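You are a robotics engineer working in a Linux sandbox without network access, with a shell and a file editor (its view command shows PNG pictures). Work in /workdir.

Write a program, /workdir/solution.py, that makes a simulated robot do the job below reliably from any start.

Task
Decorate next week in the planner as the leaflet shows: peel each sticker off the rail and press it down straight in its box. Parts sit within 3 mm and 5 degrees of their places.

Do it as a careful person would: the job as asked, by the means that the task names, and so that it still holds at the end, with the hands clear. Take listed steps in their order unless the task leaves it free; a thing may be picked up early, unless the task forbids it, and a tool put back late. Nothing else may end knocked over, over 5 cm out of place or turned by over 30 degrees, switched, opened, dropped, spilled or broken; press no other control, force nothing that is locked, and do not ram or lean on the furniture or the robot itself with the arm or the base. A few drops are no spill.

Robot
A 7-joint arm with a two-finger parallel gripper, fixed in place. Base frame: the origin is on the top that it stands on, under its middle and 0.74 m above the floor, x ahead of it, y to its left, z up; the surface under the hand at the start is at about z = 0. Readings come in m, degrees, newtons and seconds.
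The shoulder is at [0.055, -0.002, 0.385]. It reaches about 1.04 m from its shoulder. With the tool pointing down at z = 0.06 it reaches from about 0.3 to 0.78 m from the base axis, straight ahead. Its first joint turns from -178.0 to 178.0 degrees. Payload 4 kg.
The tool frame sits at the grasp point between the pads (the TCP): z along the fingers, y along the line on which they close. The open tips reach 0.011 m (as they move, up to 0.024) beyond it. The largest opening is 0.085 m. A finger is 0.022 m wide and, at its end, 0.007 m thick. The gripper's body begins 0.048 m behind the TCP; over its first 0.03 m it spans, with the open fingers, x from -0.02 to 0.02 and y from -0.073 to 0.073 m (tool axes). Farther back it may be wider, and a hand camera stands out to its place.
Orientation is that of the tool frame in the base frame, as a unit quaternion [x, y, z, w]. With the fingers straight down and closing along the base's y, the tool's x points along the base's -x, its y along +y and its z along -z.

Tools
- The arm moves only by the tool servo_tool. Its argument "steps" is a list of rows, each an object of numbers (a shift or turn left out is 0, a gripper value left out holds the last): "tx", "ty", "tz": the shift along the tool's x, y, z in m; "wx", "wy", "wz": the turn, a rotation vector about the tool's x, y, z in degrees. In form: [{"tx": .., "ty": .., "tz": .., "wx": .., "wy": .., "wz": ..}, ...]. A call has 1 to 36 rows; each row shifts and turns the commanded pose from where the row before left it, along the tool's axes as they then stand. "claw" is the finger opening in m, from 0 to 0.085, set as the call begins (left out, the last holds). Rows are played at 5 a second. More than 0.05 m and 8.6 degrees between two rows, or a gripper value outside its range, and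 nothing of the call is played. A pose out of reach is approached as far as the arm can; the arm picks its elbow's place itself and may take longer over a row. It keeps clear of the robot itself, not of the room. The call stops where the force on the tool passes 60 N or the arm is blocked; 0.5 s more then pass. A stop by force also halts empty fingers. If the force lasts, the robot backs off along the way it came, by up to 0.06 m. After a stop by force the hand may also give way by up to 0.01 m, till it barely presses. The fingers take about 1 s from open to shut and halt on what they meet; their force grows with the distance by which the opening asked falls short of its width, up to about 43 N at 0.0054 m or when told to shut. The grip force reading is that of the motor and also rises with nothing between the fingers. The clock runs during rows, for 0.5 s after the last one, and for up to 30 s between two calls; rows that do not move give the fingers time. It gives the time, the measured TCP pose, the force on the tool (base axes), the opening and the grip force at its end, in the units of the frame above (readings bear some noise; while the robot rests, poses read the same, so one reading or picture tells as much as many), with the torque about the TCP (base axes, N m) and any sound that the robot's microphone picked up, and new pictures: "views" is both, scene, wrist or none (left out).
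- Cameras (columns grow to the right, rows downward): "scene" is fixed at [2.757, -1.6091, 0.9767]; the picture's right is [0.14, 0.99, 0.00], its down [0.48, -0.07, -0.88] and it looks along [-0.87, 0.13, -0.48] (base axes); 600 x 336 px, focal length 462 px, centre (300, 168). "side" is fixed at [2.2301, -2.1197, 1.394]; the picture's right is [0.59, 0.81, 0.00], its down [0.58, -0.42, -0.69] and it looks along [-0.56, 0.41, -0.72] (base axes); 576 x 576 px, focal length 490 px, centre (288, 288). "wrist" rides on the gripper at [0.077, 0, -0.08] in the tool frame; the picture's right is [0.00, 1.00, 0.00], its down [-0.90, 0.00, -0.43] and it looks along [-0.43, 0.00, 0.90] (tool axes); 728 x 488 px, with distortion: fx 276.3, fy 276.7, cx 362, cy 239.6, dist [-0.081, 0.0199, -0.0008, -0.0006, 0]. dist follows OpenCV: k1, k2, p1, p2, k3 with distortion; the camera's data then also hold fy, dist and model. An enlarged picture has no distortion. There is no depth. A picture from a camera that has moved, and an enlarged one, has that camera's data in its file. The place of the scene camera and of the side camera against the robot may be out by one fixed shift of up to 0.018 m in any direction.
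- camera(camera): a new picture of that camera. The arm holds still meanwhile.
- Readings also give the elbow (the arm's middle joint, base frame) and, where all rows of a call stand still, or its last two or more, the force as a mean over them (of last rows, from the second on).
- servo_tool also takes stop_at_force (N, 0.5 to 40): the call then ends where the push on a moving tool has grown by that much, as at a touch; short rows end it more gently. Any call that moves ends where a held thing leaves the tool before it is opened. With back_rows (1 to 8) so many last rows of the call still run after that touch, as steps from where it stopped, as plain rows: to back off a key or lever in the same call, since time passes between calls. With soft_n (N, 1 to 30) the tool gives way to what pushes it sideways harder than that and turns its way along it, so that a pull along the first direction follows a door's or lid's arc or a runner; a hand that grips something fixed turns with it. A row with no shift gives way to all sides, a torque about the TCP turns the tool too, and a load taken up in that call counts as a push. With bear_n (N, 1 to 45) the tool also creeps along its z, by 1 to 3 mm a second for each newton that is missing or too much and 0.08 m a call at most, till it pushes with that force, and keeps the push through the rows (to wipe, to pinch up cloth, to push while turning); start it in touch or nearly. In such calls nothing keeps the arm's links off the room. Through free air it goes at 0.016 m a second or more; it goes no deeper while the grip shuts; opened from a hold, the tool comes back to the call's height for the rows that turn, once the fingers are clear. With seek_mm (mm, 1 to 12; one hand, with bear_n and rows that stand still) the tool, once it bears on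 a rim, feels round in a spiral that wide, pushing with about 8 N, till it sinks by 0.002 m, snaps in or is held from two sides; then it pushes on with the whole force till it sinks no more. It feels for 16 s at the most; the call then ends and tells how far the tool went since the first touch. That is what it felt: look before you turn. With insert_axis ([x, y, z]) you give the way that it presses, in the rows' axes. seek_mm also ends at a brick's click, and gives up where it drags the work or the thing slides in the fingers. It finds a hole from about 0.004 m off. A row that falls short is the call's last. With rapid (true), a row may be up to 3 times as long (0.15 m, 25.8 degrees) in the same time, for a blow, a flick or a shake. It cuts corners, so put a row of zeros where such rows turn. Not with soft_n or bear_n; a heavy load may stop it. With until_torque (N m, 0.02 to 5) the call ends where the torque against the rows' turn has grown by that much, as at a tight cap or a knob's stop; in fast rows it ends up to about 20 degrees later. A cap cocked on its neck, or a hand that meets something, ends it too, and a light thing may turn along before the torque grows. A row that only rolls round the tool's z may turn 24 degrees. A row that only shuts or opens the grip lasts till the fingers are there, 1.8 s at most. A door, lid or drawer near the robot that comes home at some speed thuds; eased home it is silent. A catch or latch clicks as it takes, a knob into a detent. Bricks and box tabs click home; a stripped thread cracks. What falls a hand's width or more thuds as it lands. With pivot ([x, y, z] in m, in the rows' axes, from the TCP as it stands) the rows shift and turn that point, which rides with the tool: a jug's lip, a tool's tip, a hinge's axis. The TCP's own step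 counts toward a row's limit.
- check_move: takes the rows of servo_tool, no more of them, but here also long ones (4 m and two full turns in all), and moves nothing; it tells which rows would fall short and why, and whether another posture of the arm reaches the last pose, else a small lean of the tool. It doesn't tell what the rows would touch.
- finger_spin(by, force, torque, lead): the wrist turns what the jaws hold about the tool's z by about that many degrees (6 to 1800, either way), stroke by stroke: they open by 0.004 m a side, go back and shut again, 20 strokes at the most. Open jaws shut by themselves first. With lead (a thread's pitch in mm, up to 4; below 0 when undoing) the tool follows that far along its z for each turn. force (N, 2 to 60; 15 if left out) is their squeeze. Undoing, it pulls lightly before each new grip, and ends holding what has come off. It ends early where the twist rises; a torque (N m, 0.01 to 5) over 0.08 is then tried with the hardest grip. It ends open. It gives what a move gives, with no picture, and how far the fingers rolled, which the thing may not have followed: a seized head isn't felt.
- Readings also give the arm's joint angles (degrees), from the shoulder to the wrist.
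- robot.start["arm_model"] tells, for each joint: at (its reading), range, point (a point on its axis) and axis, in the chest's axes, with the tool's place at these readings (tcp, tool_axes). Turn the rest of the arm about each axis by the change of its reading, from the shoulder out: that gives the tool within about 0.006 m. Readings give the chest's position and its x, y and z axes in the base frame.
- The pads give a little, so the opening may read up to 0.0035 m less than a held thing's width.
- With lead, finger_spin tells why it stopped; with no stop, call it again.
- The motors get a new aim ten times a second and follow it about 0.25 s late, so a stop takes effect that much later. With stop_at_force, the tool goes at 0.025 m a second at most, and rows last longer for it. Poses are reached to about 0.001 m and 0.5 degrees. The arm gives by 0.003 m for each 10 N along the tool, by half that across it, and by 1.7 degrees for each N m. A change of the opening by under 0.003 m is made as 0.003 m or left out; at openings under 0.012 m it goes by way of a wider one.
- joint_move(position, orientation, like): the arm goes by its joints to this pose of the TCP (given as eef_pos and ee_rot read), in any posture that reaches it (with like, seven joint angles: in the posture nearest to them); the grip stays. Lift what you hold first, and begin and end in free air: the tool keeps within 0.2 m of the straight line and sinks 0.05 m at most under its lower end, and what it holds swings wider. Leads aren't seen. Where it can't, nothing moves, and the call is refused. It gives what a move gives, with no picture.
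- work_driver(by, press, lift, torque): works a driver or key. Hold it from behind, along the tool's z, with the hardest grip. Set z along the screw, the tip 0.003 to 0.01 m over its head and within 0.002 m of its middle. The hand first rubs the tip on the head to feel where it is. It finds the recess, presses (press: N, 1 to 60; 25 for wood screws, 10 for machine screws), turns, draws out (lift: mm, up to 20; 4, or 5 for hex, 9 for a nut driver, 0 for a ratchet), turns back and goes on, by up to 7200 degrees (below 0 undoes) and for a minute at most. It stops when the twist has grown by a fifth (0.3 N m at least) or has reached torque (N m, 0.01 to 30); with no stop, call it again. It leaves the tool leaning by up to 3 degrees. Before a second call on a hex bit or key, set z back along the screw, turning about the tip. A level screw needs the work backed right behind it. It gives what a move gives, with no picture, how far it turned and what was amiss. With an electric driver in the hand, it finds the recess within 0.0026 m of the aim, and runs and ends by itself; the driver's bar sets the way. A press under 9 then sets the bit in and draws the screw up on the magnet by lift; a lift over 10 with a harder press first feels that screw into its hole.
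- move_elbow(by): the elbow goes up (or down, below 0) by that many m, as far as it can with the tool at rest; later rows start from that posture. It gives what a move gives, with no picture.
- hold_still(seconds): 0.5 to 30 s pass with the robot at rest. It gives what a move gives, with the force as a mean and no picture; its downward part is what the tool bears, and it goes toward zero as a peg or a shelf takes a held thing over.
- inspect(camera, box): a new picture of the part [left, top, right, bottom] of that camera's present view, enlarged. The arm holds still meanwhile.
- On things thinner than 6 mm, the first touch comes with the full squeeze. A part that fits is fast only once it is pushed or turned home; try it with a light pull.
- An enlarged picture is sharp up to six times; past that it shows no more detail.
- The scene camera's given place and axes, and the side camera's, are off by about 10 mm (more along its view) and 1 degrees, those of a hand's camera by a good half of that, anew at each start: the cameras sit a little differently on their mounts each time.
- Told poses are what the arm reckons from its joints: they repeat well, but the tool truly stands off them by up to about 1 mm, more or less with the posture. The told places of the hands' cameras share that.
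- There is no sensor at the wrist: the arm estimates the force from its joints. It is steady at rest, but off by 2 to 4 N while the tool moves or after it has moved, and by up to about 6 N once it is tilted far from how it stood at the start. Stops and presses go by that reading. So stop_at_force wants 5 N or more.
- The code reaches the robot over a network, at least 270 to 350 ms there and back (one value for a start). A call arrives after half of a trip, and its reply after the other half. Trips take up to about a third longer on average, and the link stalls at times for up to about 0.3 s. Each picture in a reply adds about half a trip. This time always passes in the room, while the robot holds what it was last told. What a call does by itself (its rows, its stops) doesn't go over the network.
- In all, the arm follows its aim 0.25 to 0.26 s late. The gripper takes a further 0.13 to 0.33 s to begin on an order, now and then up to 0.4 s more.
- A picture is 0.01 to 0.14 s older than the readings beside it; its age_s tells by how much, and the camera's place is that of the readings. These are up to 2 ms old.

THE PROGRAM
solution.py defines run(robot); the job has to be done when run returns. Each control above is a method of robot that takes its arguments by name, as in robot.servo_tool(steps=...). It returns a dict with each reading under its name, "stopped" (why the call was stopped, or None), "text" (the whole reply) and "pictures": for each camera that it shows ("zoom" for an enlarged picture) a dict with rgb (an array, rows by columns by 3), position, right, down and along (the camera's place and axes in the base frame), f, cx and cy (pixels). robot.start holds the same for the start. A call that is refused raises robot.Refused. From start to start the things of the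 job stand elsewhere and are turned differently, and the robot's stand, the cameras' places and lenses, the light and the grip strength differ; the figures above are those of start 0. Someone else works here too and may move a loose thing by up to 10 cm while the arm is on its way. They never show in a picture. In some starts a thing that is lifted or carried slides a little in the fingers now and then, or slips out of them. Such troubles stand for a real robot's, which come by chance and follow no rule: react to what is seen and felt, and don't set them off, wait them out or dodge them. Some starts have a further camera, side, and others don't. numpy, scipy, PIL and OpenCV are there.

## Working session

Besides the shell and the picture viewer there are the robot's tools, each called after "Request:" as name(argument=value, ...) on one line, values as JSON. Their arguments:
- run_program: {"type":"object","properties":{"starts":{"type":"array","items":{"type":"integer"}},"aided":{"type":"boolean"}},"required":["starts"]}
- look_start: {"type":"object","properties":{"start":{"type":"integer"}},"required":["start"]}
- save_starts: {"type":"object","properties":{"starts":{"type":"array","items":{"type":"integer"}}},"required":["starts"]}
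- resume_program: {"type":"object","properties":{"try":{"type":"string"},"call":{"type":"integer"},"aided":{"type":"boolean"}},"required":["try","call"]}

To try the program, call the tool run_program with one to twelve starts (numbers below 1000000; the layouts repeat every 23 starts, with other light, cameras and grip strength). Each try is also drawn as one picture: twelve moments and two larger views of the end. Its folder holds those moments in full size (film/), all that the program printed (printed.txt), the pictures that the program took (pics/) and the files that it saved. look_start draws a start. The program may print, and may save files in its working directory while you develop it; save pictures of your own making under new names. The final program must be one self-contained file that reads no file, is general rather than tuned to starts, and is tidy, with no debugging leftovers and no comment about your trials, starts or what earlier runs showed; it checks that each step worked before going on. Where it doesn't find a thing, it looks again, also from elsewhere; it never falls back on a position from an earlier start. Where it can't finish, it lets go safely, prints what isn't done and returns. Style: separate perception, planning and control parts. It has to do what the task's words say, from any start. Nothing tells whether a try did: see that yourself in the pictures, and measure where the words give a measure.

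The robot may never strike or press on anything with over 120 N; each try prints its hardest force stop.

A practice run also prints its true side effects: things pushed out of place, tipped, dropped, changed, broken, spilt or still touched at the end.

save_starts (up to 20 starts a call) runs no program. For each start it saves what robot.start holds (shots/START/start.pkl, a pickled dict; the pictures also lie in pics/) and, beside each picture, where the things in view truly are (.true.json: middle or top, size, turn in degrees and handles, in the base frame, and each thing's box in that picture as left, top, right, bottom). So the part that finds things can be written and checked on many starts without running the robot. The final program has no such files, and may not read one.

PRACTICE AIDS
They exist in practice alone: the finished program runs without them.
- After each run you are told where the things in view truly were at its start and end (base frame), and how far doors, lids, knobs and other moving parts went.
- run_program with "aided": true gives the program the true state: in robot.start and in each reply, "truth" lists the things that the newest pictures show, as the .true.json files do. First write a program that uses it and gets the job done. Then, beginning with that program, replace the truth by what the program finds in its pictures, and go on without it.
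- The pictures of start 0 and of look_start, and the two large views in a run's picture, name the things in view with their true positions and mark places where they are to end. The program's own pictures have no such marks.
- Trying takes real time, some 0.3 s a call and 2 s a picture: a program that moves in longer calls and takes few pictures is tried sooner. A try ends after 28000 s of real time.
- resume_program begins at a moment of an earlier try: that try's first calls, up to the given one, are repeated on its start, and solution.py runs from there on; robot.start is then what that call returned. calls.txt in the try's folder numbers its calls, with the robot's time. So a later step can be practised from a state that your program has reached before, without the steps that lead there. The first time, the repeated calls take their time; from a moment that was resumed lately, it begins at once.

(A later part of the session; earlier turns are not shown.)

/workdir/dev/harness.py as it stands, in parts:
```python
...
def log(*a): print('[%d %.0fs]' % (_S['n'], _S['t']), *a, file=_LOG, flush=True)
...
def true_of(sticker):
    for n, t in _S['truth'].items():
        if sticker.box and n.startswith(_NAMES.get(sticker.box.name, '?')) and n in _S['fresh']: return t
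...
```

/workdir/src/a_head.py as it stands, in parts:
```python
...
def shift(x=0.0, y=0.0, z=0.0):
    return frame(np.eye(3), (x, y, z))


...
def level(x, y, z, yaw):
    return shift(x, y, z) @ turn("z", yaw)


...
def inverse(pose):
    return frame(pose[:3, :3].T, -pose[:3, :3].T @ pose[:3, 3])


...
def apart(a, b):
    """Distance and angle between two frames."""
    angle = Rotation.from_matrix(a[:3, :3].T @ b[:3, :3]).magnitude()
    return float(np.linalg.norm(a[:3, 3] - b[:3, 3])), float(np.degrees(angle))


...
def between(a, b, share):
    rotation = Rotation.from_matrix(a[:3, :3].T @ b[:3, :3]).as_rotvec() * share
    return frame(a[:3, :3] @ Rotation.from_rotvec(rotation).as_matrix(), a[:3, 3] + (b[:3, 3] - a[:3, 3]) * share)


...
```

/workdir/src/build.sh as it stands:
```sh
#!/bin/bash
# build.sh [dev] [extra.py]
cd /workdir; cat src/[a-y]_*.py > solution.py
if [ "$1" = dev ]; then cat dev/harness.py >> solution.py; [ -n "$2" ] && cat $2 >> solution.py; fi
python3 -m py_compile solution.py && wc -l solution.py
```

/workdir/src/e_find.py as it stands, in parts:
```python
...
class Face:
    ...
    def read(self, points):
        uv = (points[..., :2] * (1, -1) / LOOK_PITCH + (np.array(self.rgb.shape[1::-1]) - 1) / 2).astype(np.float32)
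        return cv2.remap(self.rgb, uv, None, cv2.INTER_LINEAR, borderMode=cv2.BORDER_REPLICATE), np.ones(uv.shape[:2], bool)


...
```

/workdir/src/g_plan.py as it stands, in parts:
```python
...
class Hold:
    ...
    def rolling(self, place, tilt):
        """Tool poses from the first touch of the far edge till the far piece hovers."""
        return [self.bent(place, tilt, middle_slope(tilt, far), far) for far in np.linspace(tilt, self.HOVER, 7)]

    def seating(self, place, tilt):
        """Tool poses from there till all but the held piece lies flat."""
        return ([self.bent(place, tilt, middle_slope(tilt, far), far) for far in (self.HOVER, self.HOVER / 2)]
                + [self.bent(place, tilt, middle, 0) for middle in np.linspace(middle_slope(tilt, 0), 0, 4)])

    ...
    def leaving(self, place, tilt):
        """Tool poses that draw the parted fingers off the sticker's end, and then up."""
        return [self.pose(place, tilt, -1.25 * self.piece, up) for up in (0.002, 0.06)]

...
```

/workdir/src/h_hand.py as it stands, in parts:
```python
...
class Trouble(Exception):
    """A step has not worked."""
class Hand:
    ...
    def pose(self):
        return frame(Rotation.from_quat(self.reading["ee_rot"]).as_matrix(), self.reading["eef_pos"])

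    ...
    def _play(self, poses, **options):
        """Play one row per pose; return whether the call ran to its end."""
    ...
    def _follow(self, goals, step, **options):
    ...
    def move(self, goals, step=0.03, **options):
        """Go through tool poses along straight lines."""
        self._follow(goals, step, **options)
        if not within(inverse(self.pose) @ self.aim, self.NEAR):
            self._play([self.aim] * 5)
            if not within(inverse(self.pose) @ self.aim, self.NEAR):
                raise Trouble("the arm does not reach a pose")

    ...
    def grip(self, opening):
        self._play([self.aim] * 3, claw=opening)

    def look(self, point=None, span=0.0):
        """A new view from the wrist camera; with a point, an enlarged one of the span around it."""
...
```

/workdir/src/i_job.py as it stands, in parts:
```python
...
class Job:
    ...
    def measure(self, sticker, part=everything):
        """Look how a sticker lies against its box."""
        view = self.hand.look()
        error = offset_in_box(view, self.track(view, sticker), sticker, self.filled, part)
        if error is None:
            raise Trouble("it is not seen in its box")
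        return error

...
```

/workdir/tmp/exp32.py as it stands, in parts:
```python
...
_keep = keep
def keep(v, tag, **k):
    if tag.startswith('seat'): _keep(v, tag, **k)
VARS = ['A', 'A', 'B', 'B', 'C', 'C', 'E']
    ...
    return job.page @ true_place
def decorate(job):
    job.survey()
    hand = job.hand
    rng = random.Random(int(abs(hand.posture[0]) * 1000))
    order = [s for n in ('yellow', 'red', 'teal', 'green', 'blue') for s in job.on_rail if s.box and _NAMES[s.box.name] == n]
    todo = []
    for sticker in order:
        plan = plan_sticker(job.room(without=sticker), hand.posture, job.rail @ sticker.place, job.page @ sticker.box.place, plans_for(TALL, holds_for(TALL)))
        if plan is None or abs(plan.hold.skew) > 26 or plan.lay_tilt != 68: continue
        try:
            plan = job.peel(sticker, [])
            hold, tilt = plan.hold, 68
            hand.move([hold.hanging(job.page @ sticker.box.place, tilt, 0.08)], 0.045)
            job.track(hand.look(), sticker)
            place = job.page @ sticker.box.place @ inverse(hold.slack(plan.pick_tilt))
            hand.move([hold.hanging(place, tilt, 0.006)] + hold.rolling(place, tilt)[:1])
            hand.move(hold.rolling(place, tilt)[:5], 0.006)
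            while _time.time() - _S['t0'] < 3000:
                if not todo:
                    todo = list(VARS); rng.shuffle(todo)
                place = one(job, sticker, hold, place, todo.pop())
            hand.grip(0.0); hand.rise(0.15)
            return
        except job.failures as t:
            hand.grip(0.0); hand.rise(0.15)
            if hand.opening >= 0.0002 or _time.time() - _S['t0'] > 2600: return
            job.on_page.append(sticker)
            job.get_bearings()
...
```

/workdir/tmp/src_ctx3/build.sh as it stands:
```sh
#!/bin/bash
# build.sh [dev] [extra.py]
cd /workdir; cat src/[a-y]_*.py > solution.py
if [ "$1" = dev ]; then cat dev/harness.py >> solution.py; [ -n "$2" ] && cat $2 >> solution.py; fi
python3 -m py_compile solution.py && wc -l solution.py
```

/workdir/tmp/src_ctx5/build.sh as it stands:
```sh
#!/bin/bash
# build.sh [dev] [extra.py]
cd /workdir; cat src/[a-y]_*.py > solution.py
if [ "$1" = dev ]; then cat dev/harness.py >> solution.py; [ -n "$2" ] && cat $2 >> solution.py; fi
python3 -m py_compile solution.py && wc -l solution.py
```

Request:
run_program(starts=[4,6,3,22,18,39,1,16], aided=true)

```text
start 4: the program ran to its end; ended at 791 s after 412 calls; force stops 0; side effects: none; picture: runs/032_start4/film.png
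truly, at the start (base frame, m): blue dotted sticker middle [0.348, 0.011, 0.079], turned 45.0 degrees; yellow sunflower sticker middle [0.391, 0.054, 0.079], turned 45.0 degrees; purple garland sticker middle [0.449, 0.111, 0.079], turned 45.0 degrees; green gingham sticker middle [0.506, 0.169, 0.079], turned 45.0 degrees; black night-flower sticker middle [0.549, 0.212, 0.079], turned 45.0 degrees; teal checklist sticker middle [0.592, 0.256, 0.079], turned 45.0 degrees; red pinstripe sticker middle [0.635, 0.299, 0.079], turned 45.0 degrees; orange striped sticker middle [0.694, 0.355, 0.079], turned 45.0 degrees; pink paw-print sticker middle [0.75, 0.414, 0.079], turned 45.0 degrees; brown leopard sticker middle [0.793, 0.457, 0.079], turned 45.0 degrees; layout leaflet middle [0.392, 0.42, 0.133], turned 31.0 degrees
truly, at the end (base frame, m): blue dotted sticker middle [0.348, 0.011, 0.079], turned 45.0 degrees; yellow sunflower sticker middle [0.603, 0.024, 0.022], turned 50.0 degrees; purple garland sticker middle [0.45, 0.111, 0.079], turned 45.0 degrees; green gingham sticker middle [0.506, 0.169, 0.079], turned 45.0 degrees; black night-flower sticker middle [0.549, 0.212, 0.079], turned 45.0 degrees; teal checklist sticker middle [0.539, 0.029, 0.02], turned 49.0 degrees; red pinstripe sticker middle [0.635, 0.299, 0.079], turned 45.0 degrees; orange striped sticker middle [0.694, 0.355, 0.079], turned 45.0 degrees; pink paw-print sticker middle [0.75, 0.414, 0.079], turned 45.0 degrees; brown leopard sticker middle [0.793, 0.457, 0.079], turned 45.0 degrees; open weekly planner middle [0.698, 0.107, 0.024], turned 49.0 degrees; sticker board middle [0.658, 0.149, 0.04], turned 45.0 degrees
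Not done: NOTES row 1, MON row 2, TUE row 1, WED row 3, THU row 2, FRI row 1, SAT row 3, SUN row 2, MON-TUE strip, SAT-SUN strip

start 6: the program ran to its end; ended at 522 s after 291 calls; force stops 0; side effects: week yellow is still touched; picture: runs/032_start6/film.png
truly, at the start (base frame, m): blue dotted sticker middle [0.104, -0.238, 0.079], turned 0.0 degrees; yellow sunflower sticker middle [0.165, -0.238, 0.079], turned 0.0 degrees; purple garland sticker middle [0.246, -0.24, 0.079], turned 0.0 degrees; green gingham sticker middle [0.327, -0.238, 0.079], turned 0.0 degrees; black night-flower sticker middle [0.388, -0.238, 0.079], turned 0.0 degrees; teal checklist sticker middle [0.449, -0.238, 0.079], turned 0.0 degrees; red pinstripe sticker middle [0.51, -0.238, 0.079], turned 0.0 degrees; orange striped sticker middle [0.592, -0.24, 0.079], turned 0.0 degrees; pink paw-print sticker middle [0.673, -0.238, 0.079], turned 0.0 degrees; brown leopard sticker middle [0.734, -0.238, 0.079], turned 0.0 degrees; sticker board middle [0.42, -0.36, 0.04], turned 0.0 degrees; open weekly planner middle [0.42, -0.402, 0.024], turned 0.0 degrees; layout leaflet middle [0.462, 0.019, 0.133], turned 12.0 degrees
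truly, at the end (base frame, m): blue dotted sticker middle [0.104, -0.238, 0.079], turned 0.0 degrees; yellow sunflower sticker middle [0.296, -0.423, 0.209], turned 3.0 degrees; purple garland sticker middle [0.246, -0.24, 0.079], turned 0.0 degrees; green gingham sticker middle [0.327, -0.238, 0.079], turned 0.0 degrees; black night-flower sticker middle [0.388, -0.238, 0.079], turned 0.0 degrees; teal checklist sticker middle [0.449, -0.238, 0.079], turned 0.0 degrees; red pinstripe sticker middle [0.51, -0.238, 0.079], turned 0.0 degrees; orange striped sticker middle [0.592, -0.24, 0.079], turned 0.0 degrees; pink paw-print sticker middle [0.673, -0.238, 0.079], turned 0.0 degrees; brown leopard sticker middle [0.734, -0.238, 0.079], turned 0.0 degrees; open weekly planner middle [0.419, -0.41, 0.024], turned 2.0 degrees; sticker board middle [0.42, -0.36, 0.04], turned 0.0 degrees
Not done: NOTES row 1, MON row 2, TUE row 1, WED row 3, THU row 2, FRI row 1, SAT row 3, SUN row 2, MON-TUE strip, SAT-SUN strip

start 3: the program ran to its end; ended at 747 s after 399 calls; force stops 0; side effects: none; picture: runs/032_start3/film.png
truly, at the start (base frame, m): blue dotted sticker middle [0.846, 0.238, 0.079], turned -180.0 degrees; yellow sunflower sticker middle [0.785, 0.238, 0.079], turned -180.0 degrees; purple garland sticker middle [0.704, 0.239, 0.079], turned -180.0 degrees; green gingham sticker middle [0.623, 0.238, 0.079], turned -180.0 degrees; black night-flower sticker middle [0.562, 0.238, 0.079], turned -180.0 degrees; teal checklist sticker middle [0.501, 0.238, 0.079], turned -180.0 degrees; red pinstripe sticker middle [0.44, 0.238, 0.079], turned -180.0 degrees; orange striped sticker middle [0.358, 0.239, 0.079], turned -180.0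 degrees; pink paw-print sticker middle [0.277, 0.238, 0.079], turned -180.0 degrees; brown leopard sticker middle [0.216, 0.238, 0.079], turned -180.0 degrees; open weekly planner middle [0.53, 0.402, 0.024], turned -180.0 degrees; sticker board middle [0.53, 0.36, 0.04], turned -180.0 degrees; layout leaflet middle [0.479, 0.057, 0.133], turned 175.0 degrees
truly, at the end (base frame, m): blue dotted sticker middle [0.846, 0.238, 0.079], turned 180.0 degrees; yellow sunflower sticker middle [0.785, 0.238, 0.079], turned 180.0 degrees; purple garland sticker middle [0.704, 0.24, 0.079], turned 180.0 degrees; green gingham sticker middle [0.623, 0.238, 0.079], turned 180.0 degrees; black night-flower sticker middle [0.562, 0.238, 0.079], turned 180.0 degrees; teal checklist sticker middle [0.501, 0.238, 0.079], turned 180.0 degrees; red pinstripe sticker middle [0.358, 0.378, 0.021], turned 162.0 degrees; orange striped sticker middle [0.358, 0.24, 0.079], turned 180.0 degrees; pink paw-print sticker middle [0.277, 0.238, 0.079], turned 180.0 degrees; brown leopard sticker middle [0.216, 0.238, 0.079], turned 180.0 degrees; open weekly planner middle [0.528, 0.422, 0.024], turned 174.0 degrees; sticker board middle [0.53, 0.36, 0.04], turned 180.0 degrees; layout leaflet middle [0.479, 0.057, 0.133], turned 175.0 degrees
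Not done: NOTES row 1, MON row 2, TUE row 1, WED row 3, THU row 2, FRI row 1, SAT row 3, SUN row 2, MON-TUE strip, SAT-SUN strip

start 22: the program ran to its end; ended at 863 s after 475 calls; force stops 0; side effects: week teal is still touched; picture: runs/032_start22/film.png
truly, at the start (base frame, m): blue dotted sticker middle [0.767, -0.43, 0.079], turned 135.0 degrees; yellow sunflower sticker middle [0.724, -0.386, 0.079], turned 135.0 degrees; purple garland sticker middle [0.667, -0.328, 0.079], turned 135.0 degrees; green gingham sticker middle [0.609, -0.272, 0.079], turned 135.0 degrees; black night-flower sticker middle [0.566, -0.228, 0.079], turned 135.0 degrees; teal checklist sticker middle [0.522, -0.185, 0.079], turned 135.0 degrees; red pinstripe sticker middle [0.479, -0.142, 0.079], turned 135.0 degrees; orange striped sticker middle [0.423, -0.084, 0.079], turned 135.0 degrees; pink paw-print sticker middle [0.364, -0.027, 0.079], turned 135.0 degrees; brown leopard sticker middle [0.321, 0.016, 0.079], turned 135.0 degrees; layout leaflet middle [0.449, -0.482, 0.133], turned 148.0 degrees; sticker board middle [0.629, -0.12, 0.04], turned 135.0 degrees; open weekly planner middle [0.659, -0.09, 0.024], turned 135.0 degrees
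truly, at the end (base frame, m): blue dotted sticker middle [0.767, -0.429, 0.079], turned 135.0 degrees; yellow sunflower sticker middle [0.724, -0.386, 0.079], turned 135.0 degrees; purple garland sticker middle [0.667, -0.328, 0.079], turned 135.0 degrees; green gingham sticker middle [0.609, -0.271, 0.079], turned 135.0 degrees; black night-flower sticker middle [0.566, -0.228, 0.079], turned 135.0 degrees; teal checklist sticker middle [0.749, -0.226, 0.206], turned 134.0 degrees; red pinstripe sticker middle [0.534, 0.024, 0.022], turned 133.0 degrees; orange striped sticker middle [0.423, -0.084, 0.079], turned 135.0 degrees; pink paw-print sticker middle [0.364, -0.027, 0.079], turned 135.0 degrees; brown leopard sticker middle [0.321, 0.016, 0.079], turned 135.0 degrees; sticker board middle [0.63, -0.12, 0.04], turned 135.0 degrees; open weekly planner middle [0.67, -0.075, 0.024], turned 133.0 degrees; layout leaflet middle [0.449, -0.482, 0.133], turned 148.0 degrees
Not done: NOTES row 1, MON row 2, TUE row 1, WED row 3, THU row 2, FRI row 1, SAT row 3, SUN row 2, MON-TUE strip, SAT-SUN strip

start 18: the program ran to its end; ended at 864 s after 471 calls; force stops 0; side effects: week yellow is still touched; picture: runs/032_start18/film.png
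truly, at the start (base frame, m): blue dotted sticker middle [-0.006, 0.294, 0.079], turned 45.0 degrees; yellow sunflower sticker middle [0.038, 0.337, 0.079], turned 45.0 degrees; purple garland sticker middle [0.096, 0.394, 0.079], turned 45.0 degrees; green gingham sticker middle [0.152, 0.452, 0.079], turned 45.0 degrees; black night-flower sticker middle [0.196, 0.495, 0.079], turned 45.0 degrees; teal checklist sticker middle [0.239, 0.538, 0.079], turned 45.0 degrees; red pinstripe sticker middle [0.282, 0.582, 0.079], turned 45.0 degrees; orange striped sticker middle [0.34, 0.638, 0.079], turned 45.0 degrees; pink paw-print sticker middle [0.397, 0.696, 0.079], turned 45.0 degrees; brown leopard sticker middle [0.44, 0.74, 0.079], turned 45.0 degrees; layout leaflet middle [0.105, 0.652, 0.133], turned 48.0 degrees; sticker board middle [0.304, 0.431, 0.04], turned 45.0 degrees
truly, at the end (base frame, m): blue dotted sticker middle [-0.006, 0.294, 0.079], turned 45.0 degrees; yellow sunflower sticker middle [0.28, 0.273, 0.205], turned 57.0 degrees; purple garland sticker middle [0.096, 0.394, 0.079], turned 45.0 degrees; green gingham sticker middle [0.152, 0.452, 0.079], turned 45.0 degrees; black night-flower sticker middle [0.196, 0.495, 0.079], turned 45.0 degrees; teal checklist sticker middle [0.239, 0.538, 0.079], turned 45.0 degrees; red pinstripe sticker middle [0.282, 0.582, 0.079], turned 45.0 degrees; orange striped sticker middle [0.34, 0.638, 0.079], turned 45.0 degrees; pink paw-print sticker middle [0.397, 0.696, 0.079], turned 45.0 degrees; brown leopard sticker middle [0.44, 0.74, 0.079], turned 45.0 degrees; open weekly planner middle [0.349, 0.384, 0.024], turned 51.0 degrees; sticker board middle [0.304, 0.431, 0.04], turned 45.0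 degrees; layout leaflet middle [0.105, 0.652, 0.133], turned 48.0 degrees
Not done: NOTES row 1, MON row 2, TUE row 1, WED row 3, THU row 2, FRI row 1, SAT row 3, SUN row 2, MON-TUE strip, SAT-SUN strip

start 39: the program ran to its end; ended at 705 s after 373 calls; force stops 0; side effects: week yellow is still touched; picture: runs/032_start39/film.png
truly, at the start (base frame, m): blue dotted sticker middle [0.204, 0.212, 0.079], turned 0.0 degrees; yellow sunflower sticker middle [0.265, 0.212, 0.079], turned 0.0 degrees; purple garland sticker middle [0.346, 0.21, 0.079], turned 0.0 degrees; green gingham sticker middle [0.428, 0.212, 0.079], turned 0.0 degrees; black night-flower sticker middle [0.489, 0.212, 0.079], turned 0.0 degrees; teal checklist sticker middle [0.55, 0.212, 0.079], turned 0.0 degrees; red pinstripe sticker middle [0.611, 0.212, 0.079], turned 0.0 degrees; orange striped sticker middle [0.692, 0.21, 0.079], turned 0.0 degrees; pink paw-print sticker middle [0.773, 0.212, 0.079], turned 0.0 degrees; brown leopard sticker middle [0.834, 0.212, 0.079], turned 0.0 degrees; layout leaflet middle [0.4, 0.465, 0.133], turned -12.0 degrees; sticker board middle [0.52, 0.09, 0.04], turned 0.0 degrees; open weekly planner middle [0.52, 0.048, 0.024], turned 0.0 degrees
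truly, at the end (base frame, m): blue dotted sticker middle [0.204, 0.212, 0.079], turned 0.0 degrees; yellow sunflower sticker middle [0.399, 0.006, 0.208], turned 7.0 degrees; purple garland sticker middle [0.346, 0.21, 0.079], turned 0.0 degrees; green gingham sticker middle [0.428, 0.212, 0.079], turned 0.0 degrees; black night-flower sticker middle [0.489, 0.212, 0.079], turned 0.0 degrees; teal checklist sticker middle [0.55, 0.212, 0.079], turned 0.0 degrees; red pinstripe sticker middle [0.611, 0.212, 0.079], turned 0.0 degrees; orange striped sticker middle [0.692, 0.21, 0.079], turned 0.0 degrees; pink paw-print sticker middle [0.773, 0.211, 0.079], turned 0.0 degrees; brown leopard sticker middle [0.834, 0.211, 0.079], turned 0.0 degrees; open weekly planner middle [0.52, 0.031, 0.024], turned 4.0 degrees; sticker board middle [0.52, 0.09, 0.04], turned 0.0 degrees
Not done: NOTES row 1, MON row 2, TUE row 1, WED row 3, THU row 2, FRI row 1, SAT row 3, SUN row 2, MON-TUE strip, SAT-SUN strip

start 1: the program ran to its end; ended at 522 s after 274 calls; force stops 0; side effects: week red is still touched; picture: runs/032_start1/film.png
truly, at the start (base frame, m): blue dotted sticker middle [0.846, 0.238, 0.079], turned -180.0 degrees; yellow sunflower sticker middle [0.785, 0.238, 0.079], turned -180.0 degrees; purple garland sticker middle [0.704, 0.239, 0.079], turned -180.0 degrees; green gingham sticker middle [0.623, 0.238, 0.079], turned -180.0 degrees; black night-flower sticker middle [0.562, 0.238, 0.079], turned -180.0 degrees; teal checklist sticker middle [0.501, 0.238, 0.079], turned -180.0 degrees; red pinstripe sticker middle [0.44, 0.238, 0.079], turned -180.0 degrees; orange striped sticker middle [0.358, 0.239, 0.079],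 turned -180.0 degrees; pink paw-print sticker middle [0.277, 0.238, 0.079], turned -180.0 degrees; brown leopard sticker middle [0.216, 0.238, 0.079], turned -180.0 degrees; sticker board middle [0.53, 0.36, 0.04], turned -180.0 degrees; open weekly planner middle [0.53, 0.402, 0.024], turned -180.0 degrees; layout leaflet middle [0.471, -0.022, 0.133], turned -163.0 degrees
truly, at the end (base frame, m): blue dotted sticker middle [0.846, 0.238, 0.079], turned 180.0 degrees; yellow sunflower sticker middle [0.785, 0.238, 0.079], turned 180.0 degrees; purple garland sticker middle [0.704, 0.24, 0.079], turned 180.0 degrees; green gingham sticker middle [0.623, 0.238, 0.079], turned 180.0 degrees; black night-flower sticker middle [0.562, 0.238, 0.079], turned 180.0 degrees; teal checklist sticker middle [0.501, 0.238, 0.079], turned 180.0 degrees; red pinstripe sticker middle [0.366, 0.434, 0.208], turned 177.0 degrees; orange striped sticker middle [0.358, 0.24, 0.079], turned 180.0 degrees; pink paw-print sticker middle [0.277, 0.238, 0.079], turned 180.0 degrees; brown leopard sticker middle [0.216, 0.238, 0.079], turned 180.0 degrees; open weekly planner middle [0.53, 0.416, 0.024], turned 176.0 degrees; sticker board middle [0.53, 0.36, 0.04], turned 180.0 degrees
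Not done: NOTES row 1, MON row 2, TUE row 1, WED row 3, THU row 2, FRI row 1, SAT row 3, SUN row 2, MON-TUE strip, SAT-SUN strip

start 16: the program ran to its end; ended at 630 s after 328 calls; force stops 0; side effects: week yellow is still touched; picture: runs/032_start16/film.png
truly, at the start (base frame, m): blue dotted sticker middle [0.204, 0.212, 0.079], turned 0.0 degrees; yellow sunflower sticker middle [0.265, 0.212, 0.079], turned 0.0 degrees; purple garland sticker middle [0.346, 0.21, 0.079], turned 0.0 degrees; green gingham sticker middle [0.428, 0.212, 0.079], turned 0.0 degrees; black night-flower sticker middle [0.489, 0.212, 0.079], turned 0.0 degrees; teal checklist sticker middle [0.55, 0.212, 0.079], turned 0.0 degrees; red pinstripe sticker middle [0.611, 0.212, 0.079], turned 0.0 degrees; orange striped sticker middle [0.692, 0.21, 0.079], turned 0.0 degrees; pink paw-print sticker middle [0.773, 0.212, 0.079], turned 0.0 degrees; brown leopard sticker middle [0.834, 0.212, 0.079], turned 0.0 degrees; layout leaflet middle [0.4, 0.465, 0.133], turned -12.0 degrees; sticker board middle [0.52, 0.09, 0.04], turned 0.0 degrees; open weekly planner middle [0.52, 0.048, 0.024], turned 0.0 degrees
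truly, at the end (base frame, m): blue dotted sticker middle [0.204, 0.212, 0.079], turned 0.0 degrees; yellow sunflower sticker middle [0.395, 0.021, 0.206], turned 5.0 degrees; purple garland sticker middle [0.346, 0.21, 0.079], turned 0.0 degrees; green gingham sticker middle [0.428, 0.212, 0.079], turned 0.0 degrees; black night-flower sticker middle [0.489, 0.212, 0.079], turned 0.0 degrees; teal checklist sticker middle [0.55, 0.212, 0.079], turned 0.0 degrees; red pinstripe sticker middle [0.611, 0.212, 0.079], turned 0.0 degrees; orange striped sticker middle [0.692, 0.21, 0.079], turned 0.0 degrees; pink paw-print sticker middle [0.773, 0.211, 0.079], turned 0.0 degrees; brown leopard sticker middle [0.834, 0.211, 0.079], turned 0.0 degrees; open weekly planner middle [0.518, 0.033, 0.024], turned 4.0 degrees; sticker board middle [0.52, 0.09, 0.04], turned 0.0 degrees
Not done: NOTES row 1, MON row 2, TUE row 1, WED row 3, THU row 2, FRI row 1, SAT row 3, SUN row 2, MON-TUE strip, SAT-SUN strip
```

```bash
cd /workdir; cat > dev/t56.py <<'EOF'
import glob,re,sys,collections
import numpy as np
R=collections.defaultdict(list)
for d in sorted(glob.glob('/workdir/runs/%s*'%sys.argv[1])):
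    first=False
    for l in open(d+'/log.txt'):
        if '=====' in l: first=True
        if 'TROUBLE' in l: print(d[-7:],l.strip()[:80])
        m=re.search(r'\[(\d+).*TRIAL (\S+) dz (\S+) z1 (\S+) t0 (\S+) d (.*)',l)
        if m:
            o=[x for x in m[6].split() if x!='unseen']; dy=[float(x.split('/')[0]) for x in o]; t=[float(x.split('/')[1]) for x in o]
            R[m[2]].append((d[-2:].strip('t')+':'+m[1]+('F' if first else ''),float(m[3]),float(m[4]),float(m[5]),dy,t,'unseen' in m[6])); first=False
for v,rs in sorted(R.items()):
    bad=[r for r in rs if r[4][-1]>0.7 or r[4][-1]<-5]
    print(v,len(rs),'bad',len(bad),'dz',np.percentile([r[1] for r in rs],[10,50,90]),'t0',np.percentile([r[3] for r in rs],[10,50,90]),'t1>5: %.2f'%np.mean([r[5][0]>5 for r in rs]),'dy5',np.percentile([r[4][0] for r in rs],[10,50,90]))
    for r in bad: print('    ',*r)
EOF
python3 dev/t56.py 032
```

```text
_start1 [270 514s] TROUBLE the arm does not reach a pose
start16 [324 623s] TROUBLE the arm does not reach a pose
start18 [467 856s] TROUBLE the arm does not reach a pose
start22 [257 471s] TROUBLE gone
_start3 [391 732s] TROUBLE it is not seen in its box
_start3 [395 740s] TROUBLE gone
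start39 [369 697s] TROUBLE the arm does not reach a pose
_start4 [66 150s] TROUBLE gone
_start4 [408 783s] TROUBLE gone
_start6 [287 515s] TROUBLE the arm does not reach a pose
A 56 bad 2 dz [-3.6  -0.45  1.05] t0 [0.  0.  2.5] t1>5: 0.20 dy5 [-1.8 -1.   0.1]
     22:288F 1.5 1.5 0.0 [1.5] [16.0] False
     39:234 -0.1 -0.1 8.0 [1.2] [14.0] False
B 55 bad 6 dz [-3.48 -0.9   1.06] t0 [1.4 4.  9. ] t1>5: 0.44 dy5 [-1.4 -0.9  0.7]
     1:212 -3.6 -3.0 2.0 [1.3] [6.0] False
     18:394 -0.2 1.9 7.0 [0.9] [17.0] False
     3:195 1.1 2.3 2.0 [1.9] [13.0] False
     3:354 -2.3 -0.7 6.0 [1.0] [10.0] False
     39:215 0.1 2.1 8.0 [2.1] [18.0] False
     4:49F 1.0 2.2 4.0 [2.2] [15.0] False
C 56 bad 9 dz [-3.6  -0.8   1.25] t0 [ 5.5 11.  16. ] t1>5: 0.91 dy5 [-1.95 -1.    0.9 ]
     1:87 0.1 2.5 10.0 [0.9] [17.0] False
     18:465 -0.3 3.0 14.0 [0.9] [19.0] False
     22:211 0.9 4.1 10.0 [0.9] [25.0] False
     3:60 -1.2 1.6 9.0 [0.9] [17.0] False
     3:391 0.4 3.7 5.0 [47.4] [1.0] True
     39:164 -0.1 3.4 11.0 [1.2] [21.0] False
     39:245 -0.6 3.1 21.0 [1.0] [25.0] False
     39:352 -2.4 1.2 12.0 [0.9] [18.0] False
     4:62 2.2 5.7 9.0 [-0.2, 2.7] [21.0, 5.0] False
E 26 bad 6 dz [-3.  -1.1  0.9] t0 [0.  0.  4.5] t1>5: 0.46 dy5 [-1.7 -0.8  1.1]
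     3:96 0.2 -0.9 2.0 [1.0] [13.0] False
     3:146 -0.4 -0.5 0.0 [1.2] [11.0] False
     3:342 -4.1 -4.1 0.0 [1.1] [6.0] False
     39:225 0.6 0.6 6.0 [1.1] [16.0] False
     4:351 1.8 3.2 6.0 [1.4] [16.0] False
     6:187 -0.6 0.3 0.0 [0.9] [15.0] False
```

```bash
cd /workdir; python3 - <<'EOF'
s=open('tmp/exp32.py').read()
i=s.index("VARS ="); j=s.index("def decorate")
s=s[:i]+'''VARS = ['A', 'H', 'L', 'LL', 'P']
import copy
def tr(sticker):
    t = true_of(sticker)
    return (inverse(_S['job'].page @ sticker.box.place) @ level(*t['centre'], t['yaw']))[:3, 3] * 1000, t['tilt']
def hold_of(hold, v):
    h = copy.copy(hold)
    if v == 'LL': h.grip = shift(0, -0.002, 0) @ hold.grip
    return h
def one(job, sticker, hold0, place, v, nxt):
    hand, hold = job.hand, hold_of(hold0, v)
    tilt = {'L': 56, 'LL': 47}.get(v, 68)
    give = 0.005 if v == 'H' else 0.0018
    seat = hold.seating(place, tilt)
    for spare in (0.0017, 0.0037, 0.0057, 0.0077):
        deep = shift(z=-give - spare) @ seat[-1]
        hand._follow(hold.rolling(place, tilt)[4:] + seat + [deep, deep] if spare < 0.002 else [deep, deep], 0.005)
        if hand.pose[2, 3] - deep[2, 3] > give: break
    dz = hand.pose[2, 3] - seat[-1][2, 3]
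    e0 = job.measure(sticker, hold.lying)
    p0, t0 = tr(sticker)
    z0 = hand.pose[2, 3]
    if v == 'P': hand._play([shift(z=-0.002) @ hand.aim] + [shift(z=-0.004) @ hand.aim] * 2, claw=hold.LOOSE)
    else: hand.grip(hold.LOOSE)
    z1, F = hand.pose[2, 3], hand.reading['wrist_force'][2]
    hand.look()
    p, t = tr(sticker)
    log('TRIAL', v, 'dz %.1f z1 %.1f t0 %g' % (dz * 1000, (z1 - z0) * 1000, t0), 'd', '%.1f/%g' % (p[1] - p0[1], t))
    lift = min(hold.piece * np.sin(np.radians(t)) * 1.3, 0.0055)
    hand._follow([hold_of(hold0, nxt).pose(place, tilt, 0, lift)] * 2, 0.004)
    true_place = inverse(job.page) @ place @ inverse(between(np.eye(4), e0, 0.6))
    hand.grip(0.0)
    hand._follow([p for p in seat[::-1] + hold.rolling(place, tilt)[:3:-1] if p[2, 3] > hand.pose[2, 3]], 0.004)
    if hand.opening < 0.0002: raise Trouble('gone')
    return job.page @ true_place
'''+s[j:]
s=s.replace('''                if not todo:
                    todo = list(VARS); rng.shuffle(todo)
                place = one(job, sticker, hold, place, todo.pop())''','''                if len(todo) < 2:
                    more = list(VARS); rng.shuffle(more); todo += more
                place = one(job, sticker, hold, place, todo[0], todo[1]); todo.pop(0)
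                if apart(place, job.page @ sticker.box.place)[1] > 5:  # turned in the grip: take another
                    hand.move(hold.rolling(place, tilt)[4:] + hold.seating(place, tilt), 0.005); hand.grip(0.013)
                    hand.move(hold.leaving(place, tilt), 0.004)
                    raise Trouble('turned')''')
s=s.replace("    todo = []\n","    todo = ['A']\n").replace("> 26 or","> 31 or").replace("('yellow', 'red', 'teal', 'green', 'blue')","('yellow', 'red', 'teal', 'green', 'blue', 'pink', 'brown')").replace("if tag.startswith('seat'): _keep(v, tag, **k)","pass")
open('tmp/exp33.py','w').write(s)
EOF
src/build.sh dev tmp/exp33.py; grep -B3 "does not reach" runs/032_start6/log.txt | cut -c1-150; ls -la tmp/t55.pkl; cat tmp/t55.out
```

```text
1743 solution.py
[276 494s] seat5 0.97 (0.4 2.0 0.0 | -0.4) a544 T(1.4 4.8 6.9 | -0.0) t9 pg (0.0 -0.1 0.1 | 0.0) 0.98 lag 2.1 
[278 497s] seat13 0.91 (-0.0 2.0 0.0 | -1.2) a510 T(1.4 2.8 7.0 | -0.0) t18 pg (-0.0 0.0 -0.0 | -0.0) 0.97 lag 2.1 
[278 497s] TRIAL B dz 0.9 z1 4.1 t0 9 d -0.9/9 -3.0/18
[287 515s] TROUBLE the arm does not reach a pose
-rw-r--r-- 1 agent agent 455157 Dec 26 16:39 tmp/t55.pkl
```

```bash
cd /workdir; ls; ls runs; wc -l src/*.py; cat tmp/exp33.py
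```

```text
__pycache__
dev
pics
runs
shots
solution.py
src
start0
tab.py
tmp
002_start1
004_start0
005_start16
006_start16
007_start16
008_start16
009_start16
010_start16
011_start16
012_start16
013_start16
014_start16
015_start16
016_start16
017_start16
018_start0
019_start0
020_start0
021_start0
022_start1
022_start16
022_start3
022_start5
023_start28
023_start5
023_start51
023_start74
024_start28
024_start5
024_start51
024_start74
025_start0
025_start1
025_start16
025_start28
025_start3
025_start5
026_start0
027_start28
027_start5
027_start74
028_start0
028_start1
028_start16
028_start18
028_start19
028_start2
028_start5
028_start7
029_start0
029_start1
029_start12
029_start16
029_start19
029_start2
029_start5
029_start7
030_start11
030_start18
030_start22
030_start3
030_start39
030_start4
030_start42
030_start6
031_start11
031_start18
031_start22
031_start3
031_start39
031_start4
031_start42
031_start6
032_start1
032_start16
032_start18
032_start22
032_start3
032_start39
032_start4
032_start6
  100 src/a_head.py
   77 src/b_things.py
   79 src/c_view.py
  227 src/d_search.py
  280 src/e_find.py
  164 src/f_arm.py
  207 src/g_plan.py
  121 src/h_hand.py
  318 src/i_job.py
 1573 total
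import random
_keep = keep
def keep(v, tag, **k):
    pass
VARS = ['A', 'H', 'L', 'LL', 'P']
import copy
def tr(sticker):
    t = true_of(sticker)
    return (inverse(_S['job'].page @ sticker.box.place) @ level(*t['centre'], t['yaw']))[:3, 3] * 1000, t['tilt']
def hold_of(hold, v):
    h = copy.copy(hold)
    if v == 'LL': h.grip = shift(0, -0.002, 0) @ hold.grip
    return h
def one(job, sticker, hold0, place, v, nxt):
    hand, hold = job.hand, hold_of(hold0, v)
    tilt = {'L': 56, 'LL': 47}.get(v, 68)
    give = 0.005 if v == 'H' else 0.0018
    seat = hold.seating(place, tilt)
    for spare in (0.0017, 0.0037, 0.0057, 0.0077):
        deep = shift(z=-give - spare) @ seat[-1]
        hand._follow(hold.rolling(place, tilt)[4:] + seat + [deep, deep] if spare < 0.002 else [deep, deep], 0.005)
        if hand.pose[2, 3] - deep[2, 3] > give: break
    dz = hand.pose[2, 3] - seat[-1][2, 3]
    e0 = job.measure(sticker, hold.lying)
    p0, t0 = tr(sticker)
    z0 = hand.pose[2, 3]
    if v == 'P': hand._play([shift(z=-0.002) @ hand.aim] + [shift(z=-0.004) @ hand.aim] * 2, claw=hold.LOOSE)
    else: hand.grip(hold.LOOSE)
    z1, F = hand.pose[2, 3], hand.reading['wrist_force'][2]
    hand.look()
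    p, t = tr(sticker)
    log('TRIAL', v, 'dz %.1f z1 %.1f t0 %g' % (dz * 1000, (z1 - z0) * 1000, t0), 'd', '%.1f/%g' % (p[1] - p0[1], t))
    lift = min(hold.piece * np.sin(np.radians(t)) * 1.3, 0.0055)
    hand._follow([hold_of(hold0, nxt).pose(place, tilt, 0, lift)] * 2, 0.004)
    true_place = inverse(job.page) @ place @ inverse(between(np.eye(4), e0, 0.6))
    hand.grip(0.0)
    hand._follow([p for p in seat[::-1] + hold.rolling(place, tilt)[:3:-1] if p[2, 3] > hand.pose[2, 3]], 0.004)
    if hand.opening < 0.0002: raise Trouble('gone')
    return job.page @ true_place
def decorate(job):
    job.survey()
    hand = job.hand
    rng = random.Random(int(abs(hand.posture[0]) * 1000))
    order = [s for n in ('yellow', 'red', 'teal', 'green', 'blue', 'pink', 'brown') for s in job.on_rail if s.box and _NAMES[s.box.name] == n]
    todo = ['A']
    for sticker in order:
        plan = plan_sticker(job.room(without=sticker), hand.posture, job.rail @ sticker.place, job.page @ sticker.box.place, plans_for(TALL, holds_for(TALL)))
        if plan is None or abs(plan.hold.skew) > 31 or plan.lay_tilt != 68: continue
        try:
            plan = job.peel(sticker, [])
            hold, tilt = plan.hold, 68
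            hand.move([hold.hanging(job.page @ sticker.box.place, tilt, 0.08)], 0.045)
            job.track(hand.look(), sticker)
            place = job.page @ sticker.box.place @ inverse(hold.slack(plan.pick_tilt))
            hand.move([hold.hanging(place, tilt, 0.006)] + hold.rolling(place, tilt)[:1])
            hand.move(hold.rolling(place, tilt)[:5], 0.006)
            while _time.time() - _S['t0'] < 3000:
                if len(todo) < 2:
                    more = list(VARS); rng.shuffle(more); todo += more
                place = one(job, sticker, hold, place, todo[0], todo[1]); todo.pop(0)
                if apart(place, job.page @ sticker.box.place)[1] > 5:  # turned in the grip: take another
                    hand.move(hold.rolling(place, tilt)[4:] + hold.seating(place, tilt), 0.005); hand.grip(0.013)
                    hand.move(hold.leaving(place, tilt), 0.004)
                    raise Trouble('turned')
            hand.grip(0.0); hand.rise(0.15)
            return
        except job.failures as t:
            hand.grip(0.0); hand.rise(0.15)
            if hand.opening >= 0.0002 or _time.time() - _S['t0'] > 2600: return
            job.on_page.append(sticker)
            job.get_bearings()
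Job.decorate = decorate
```

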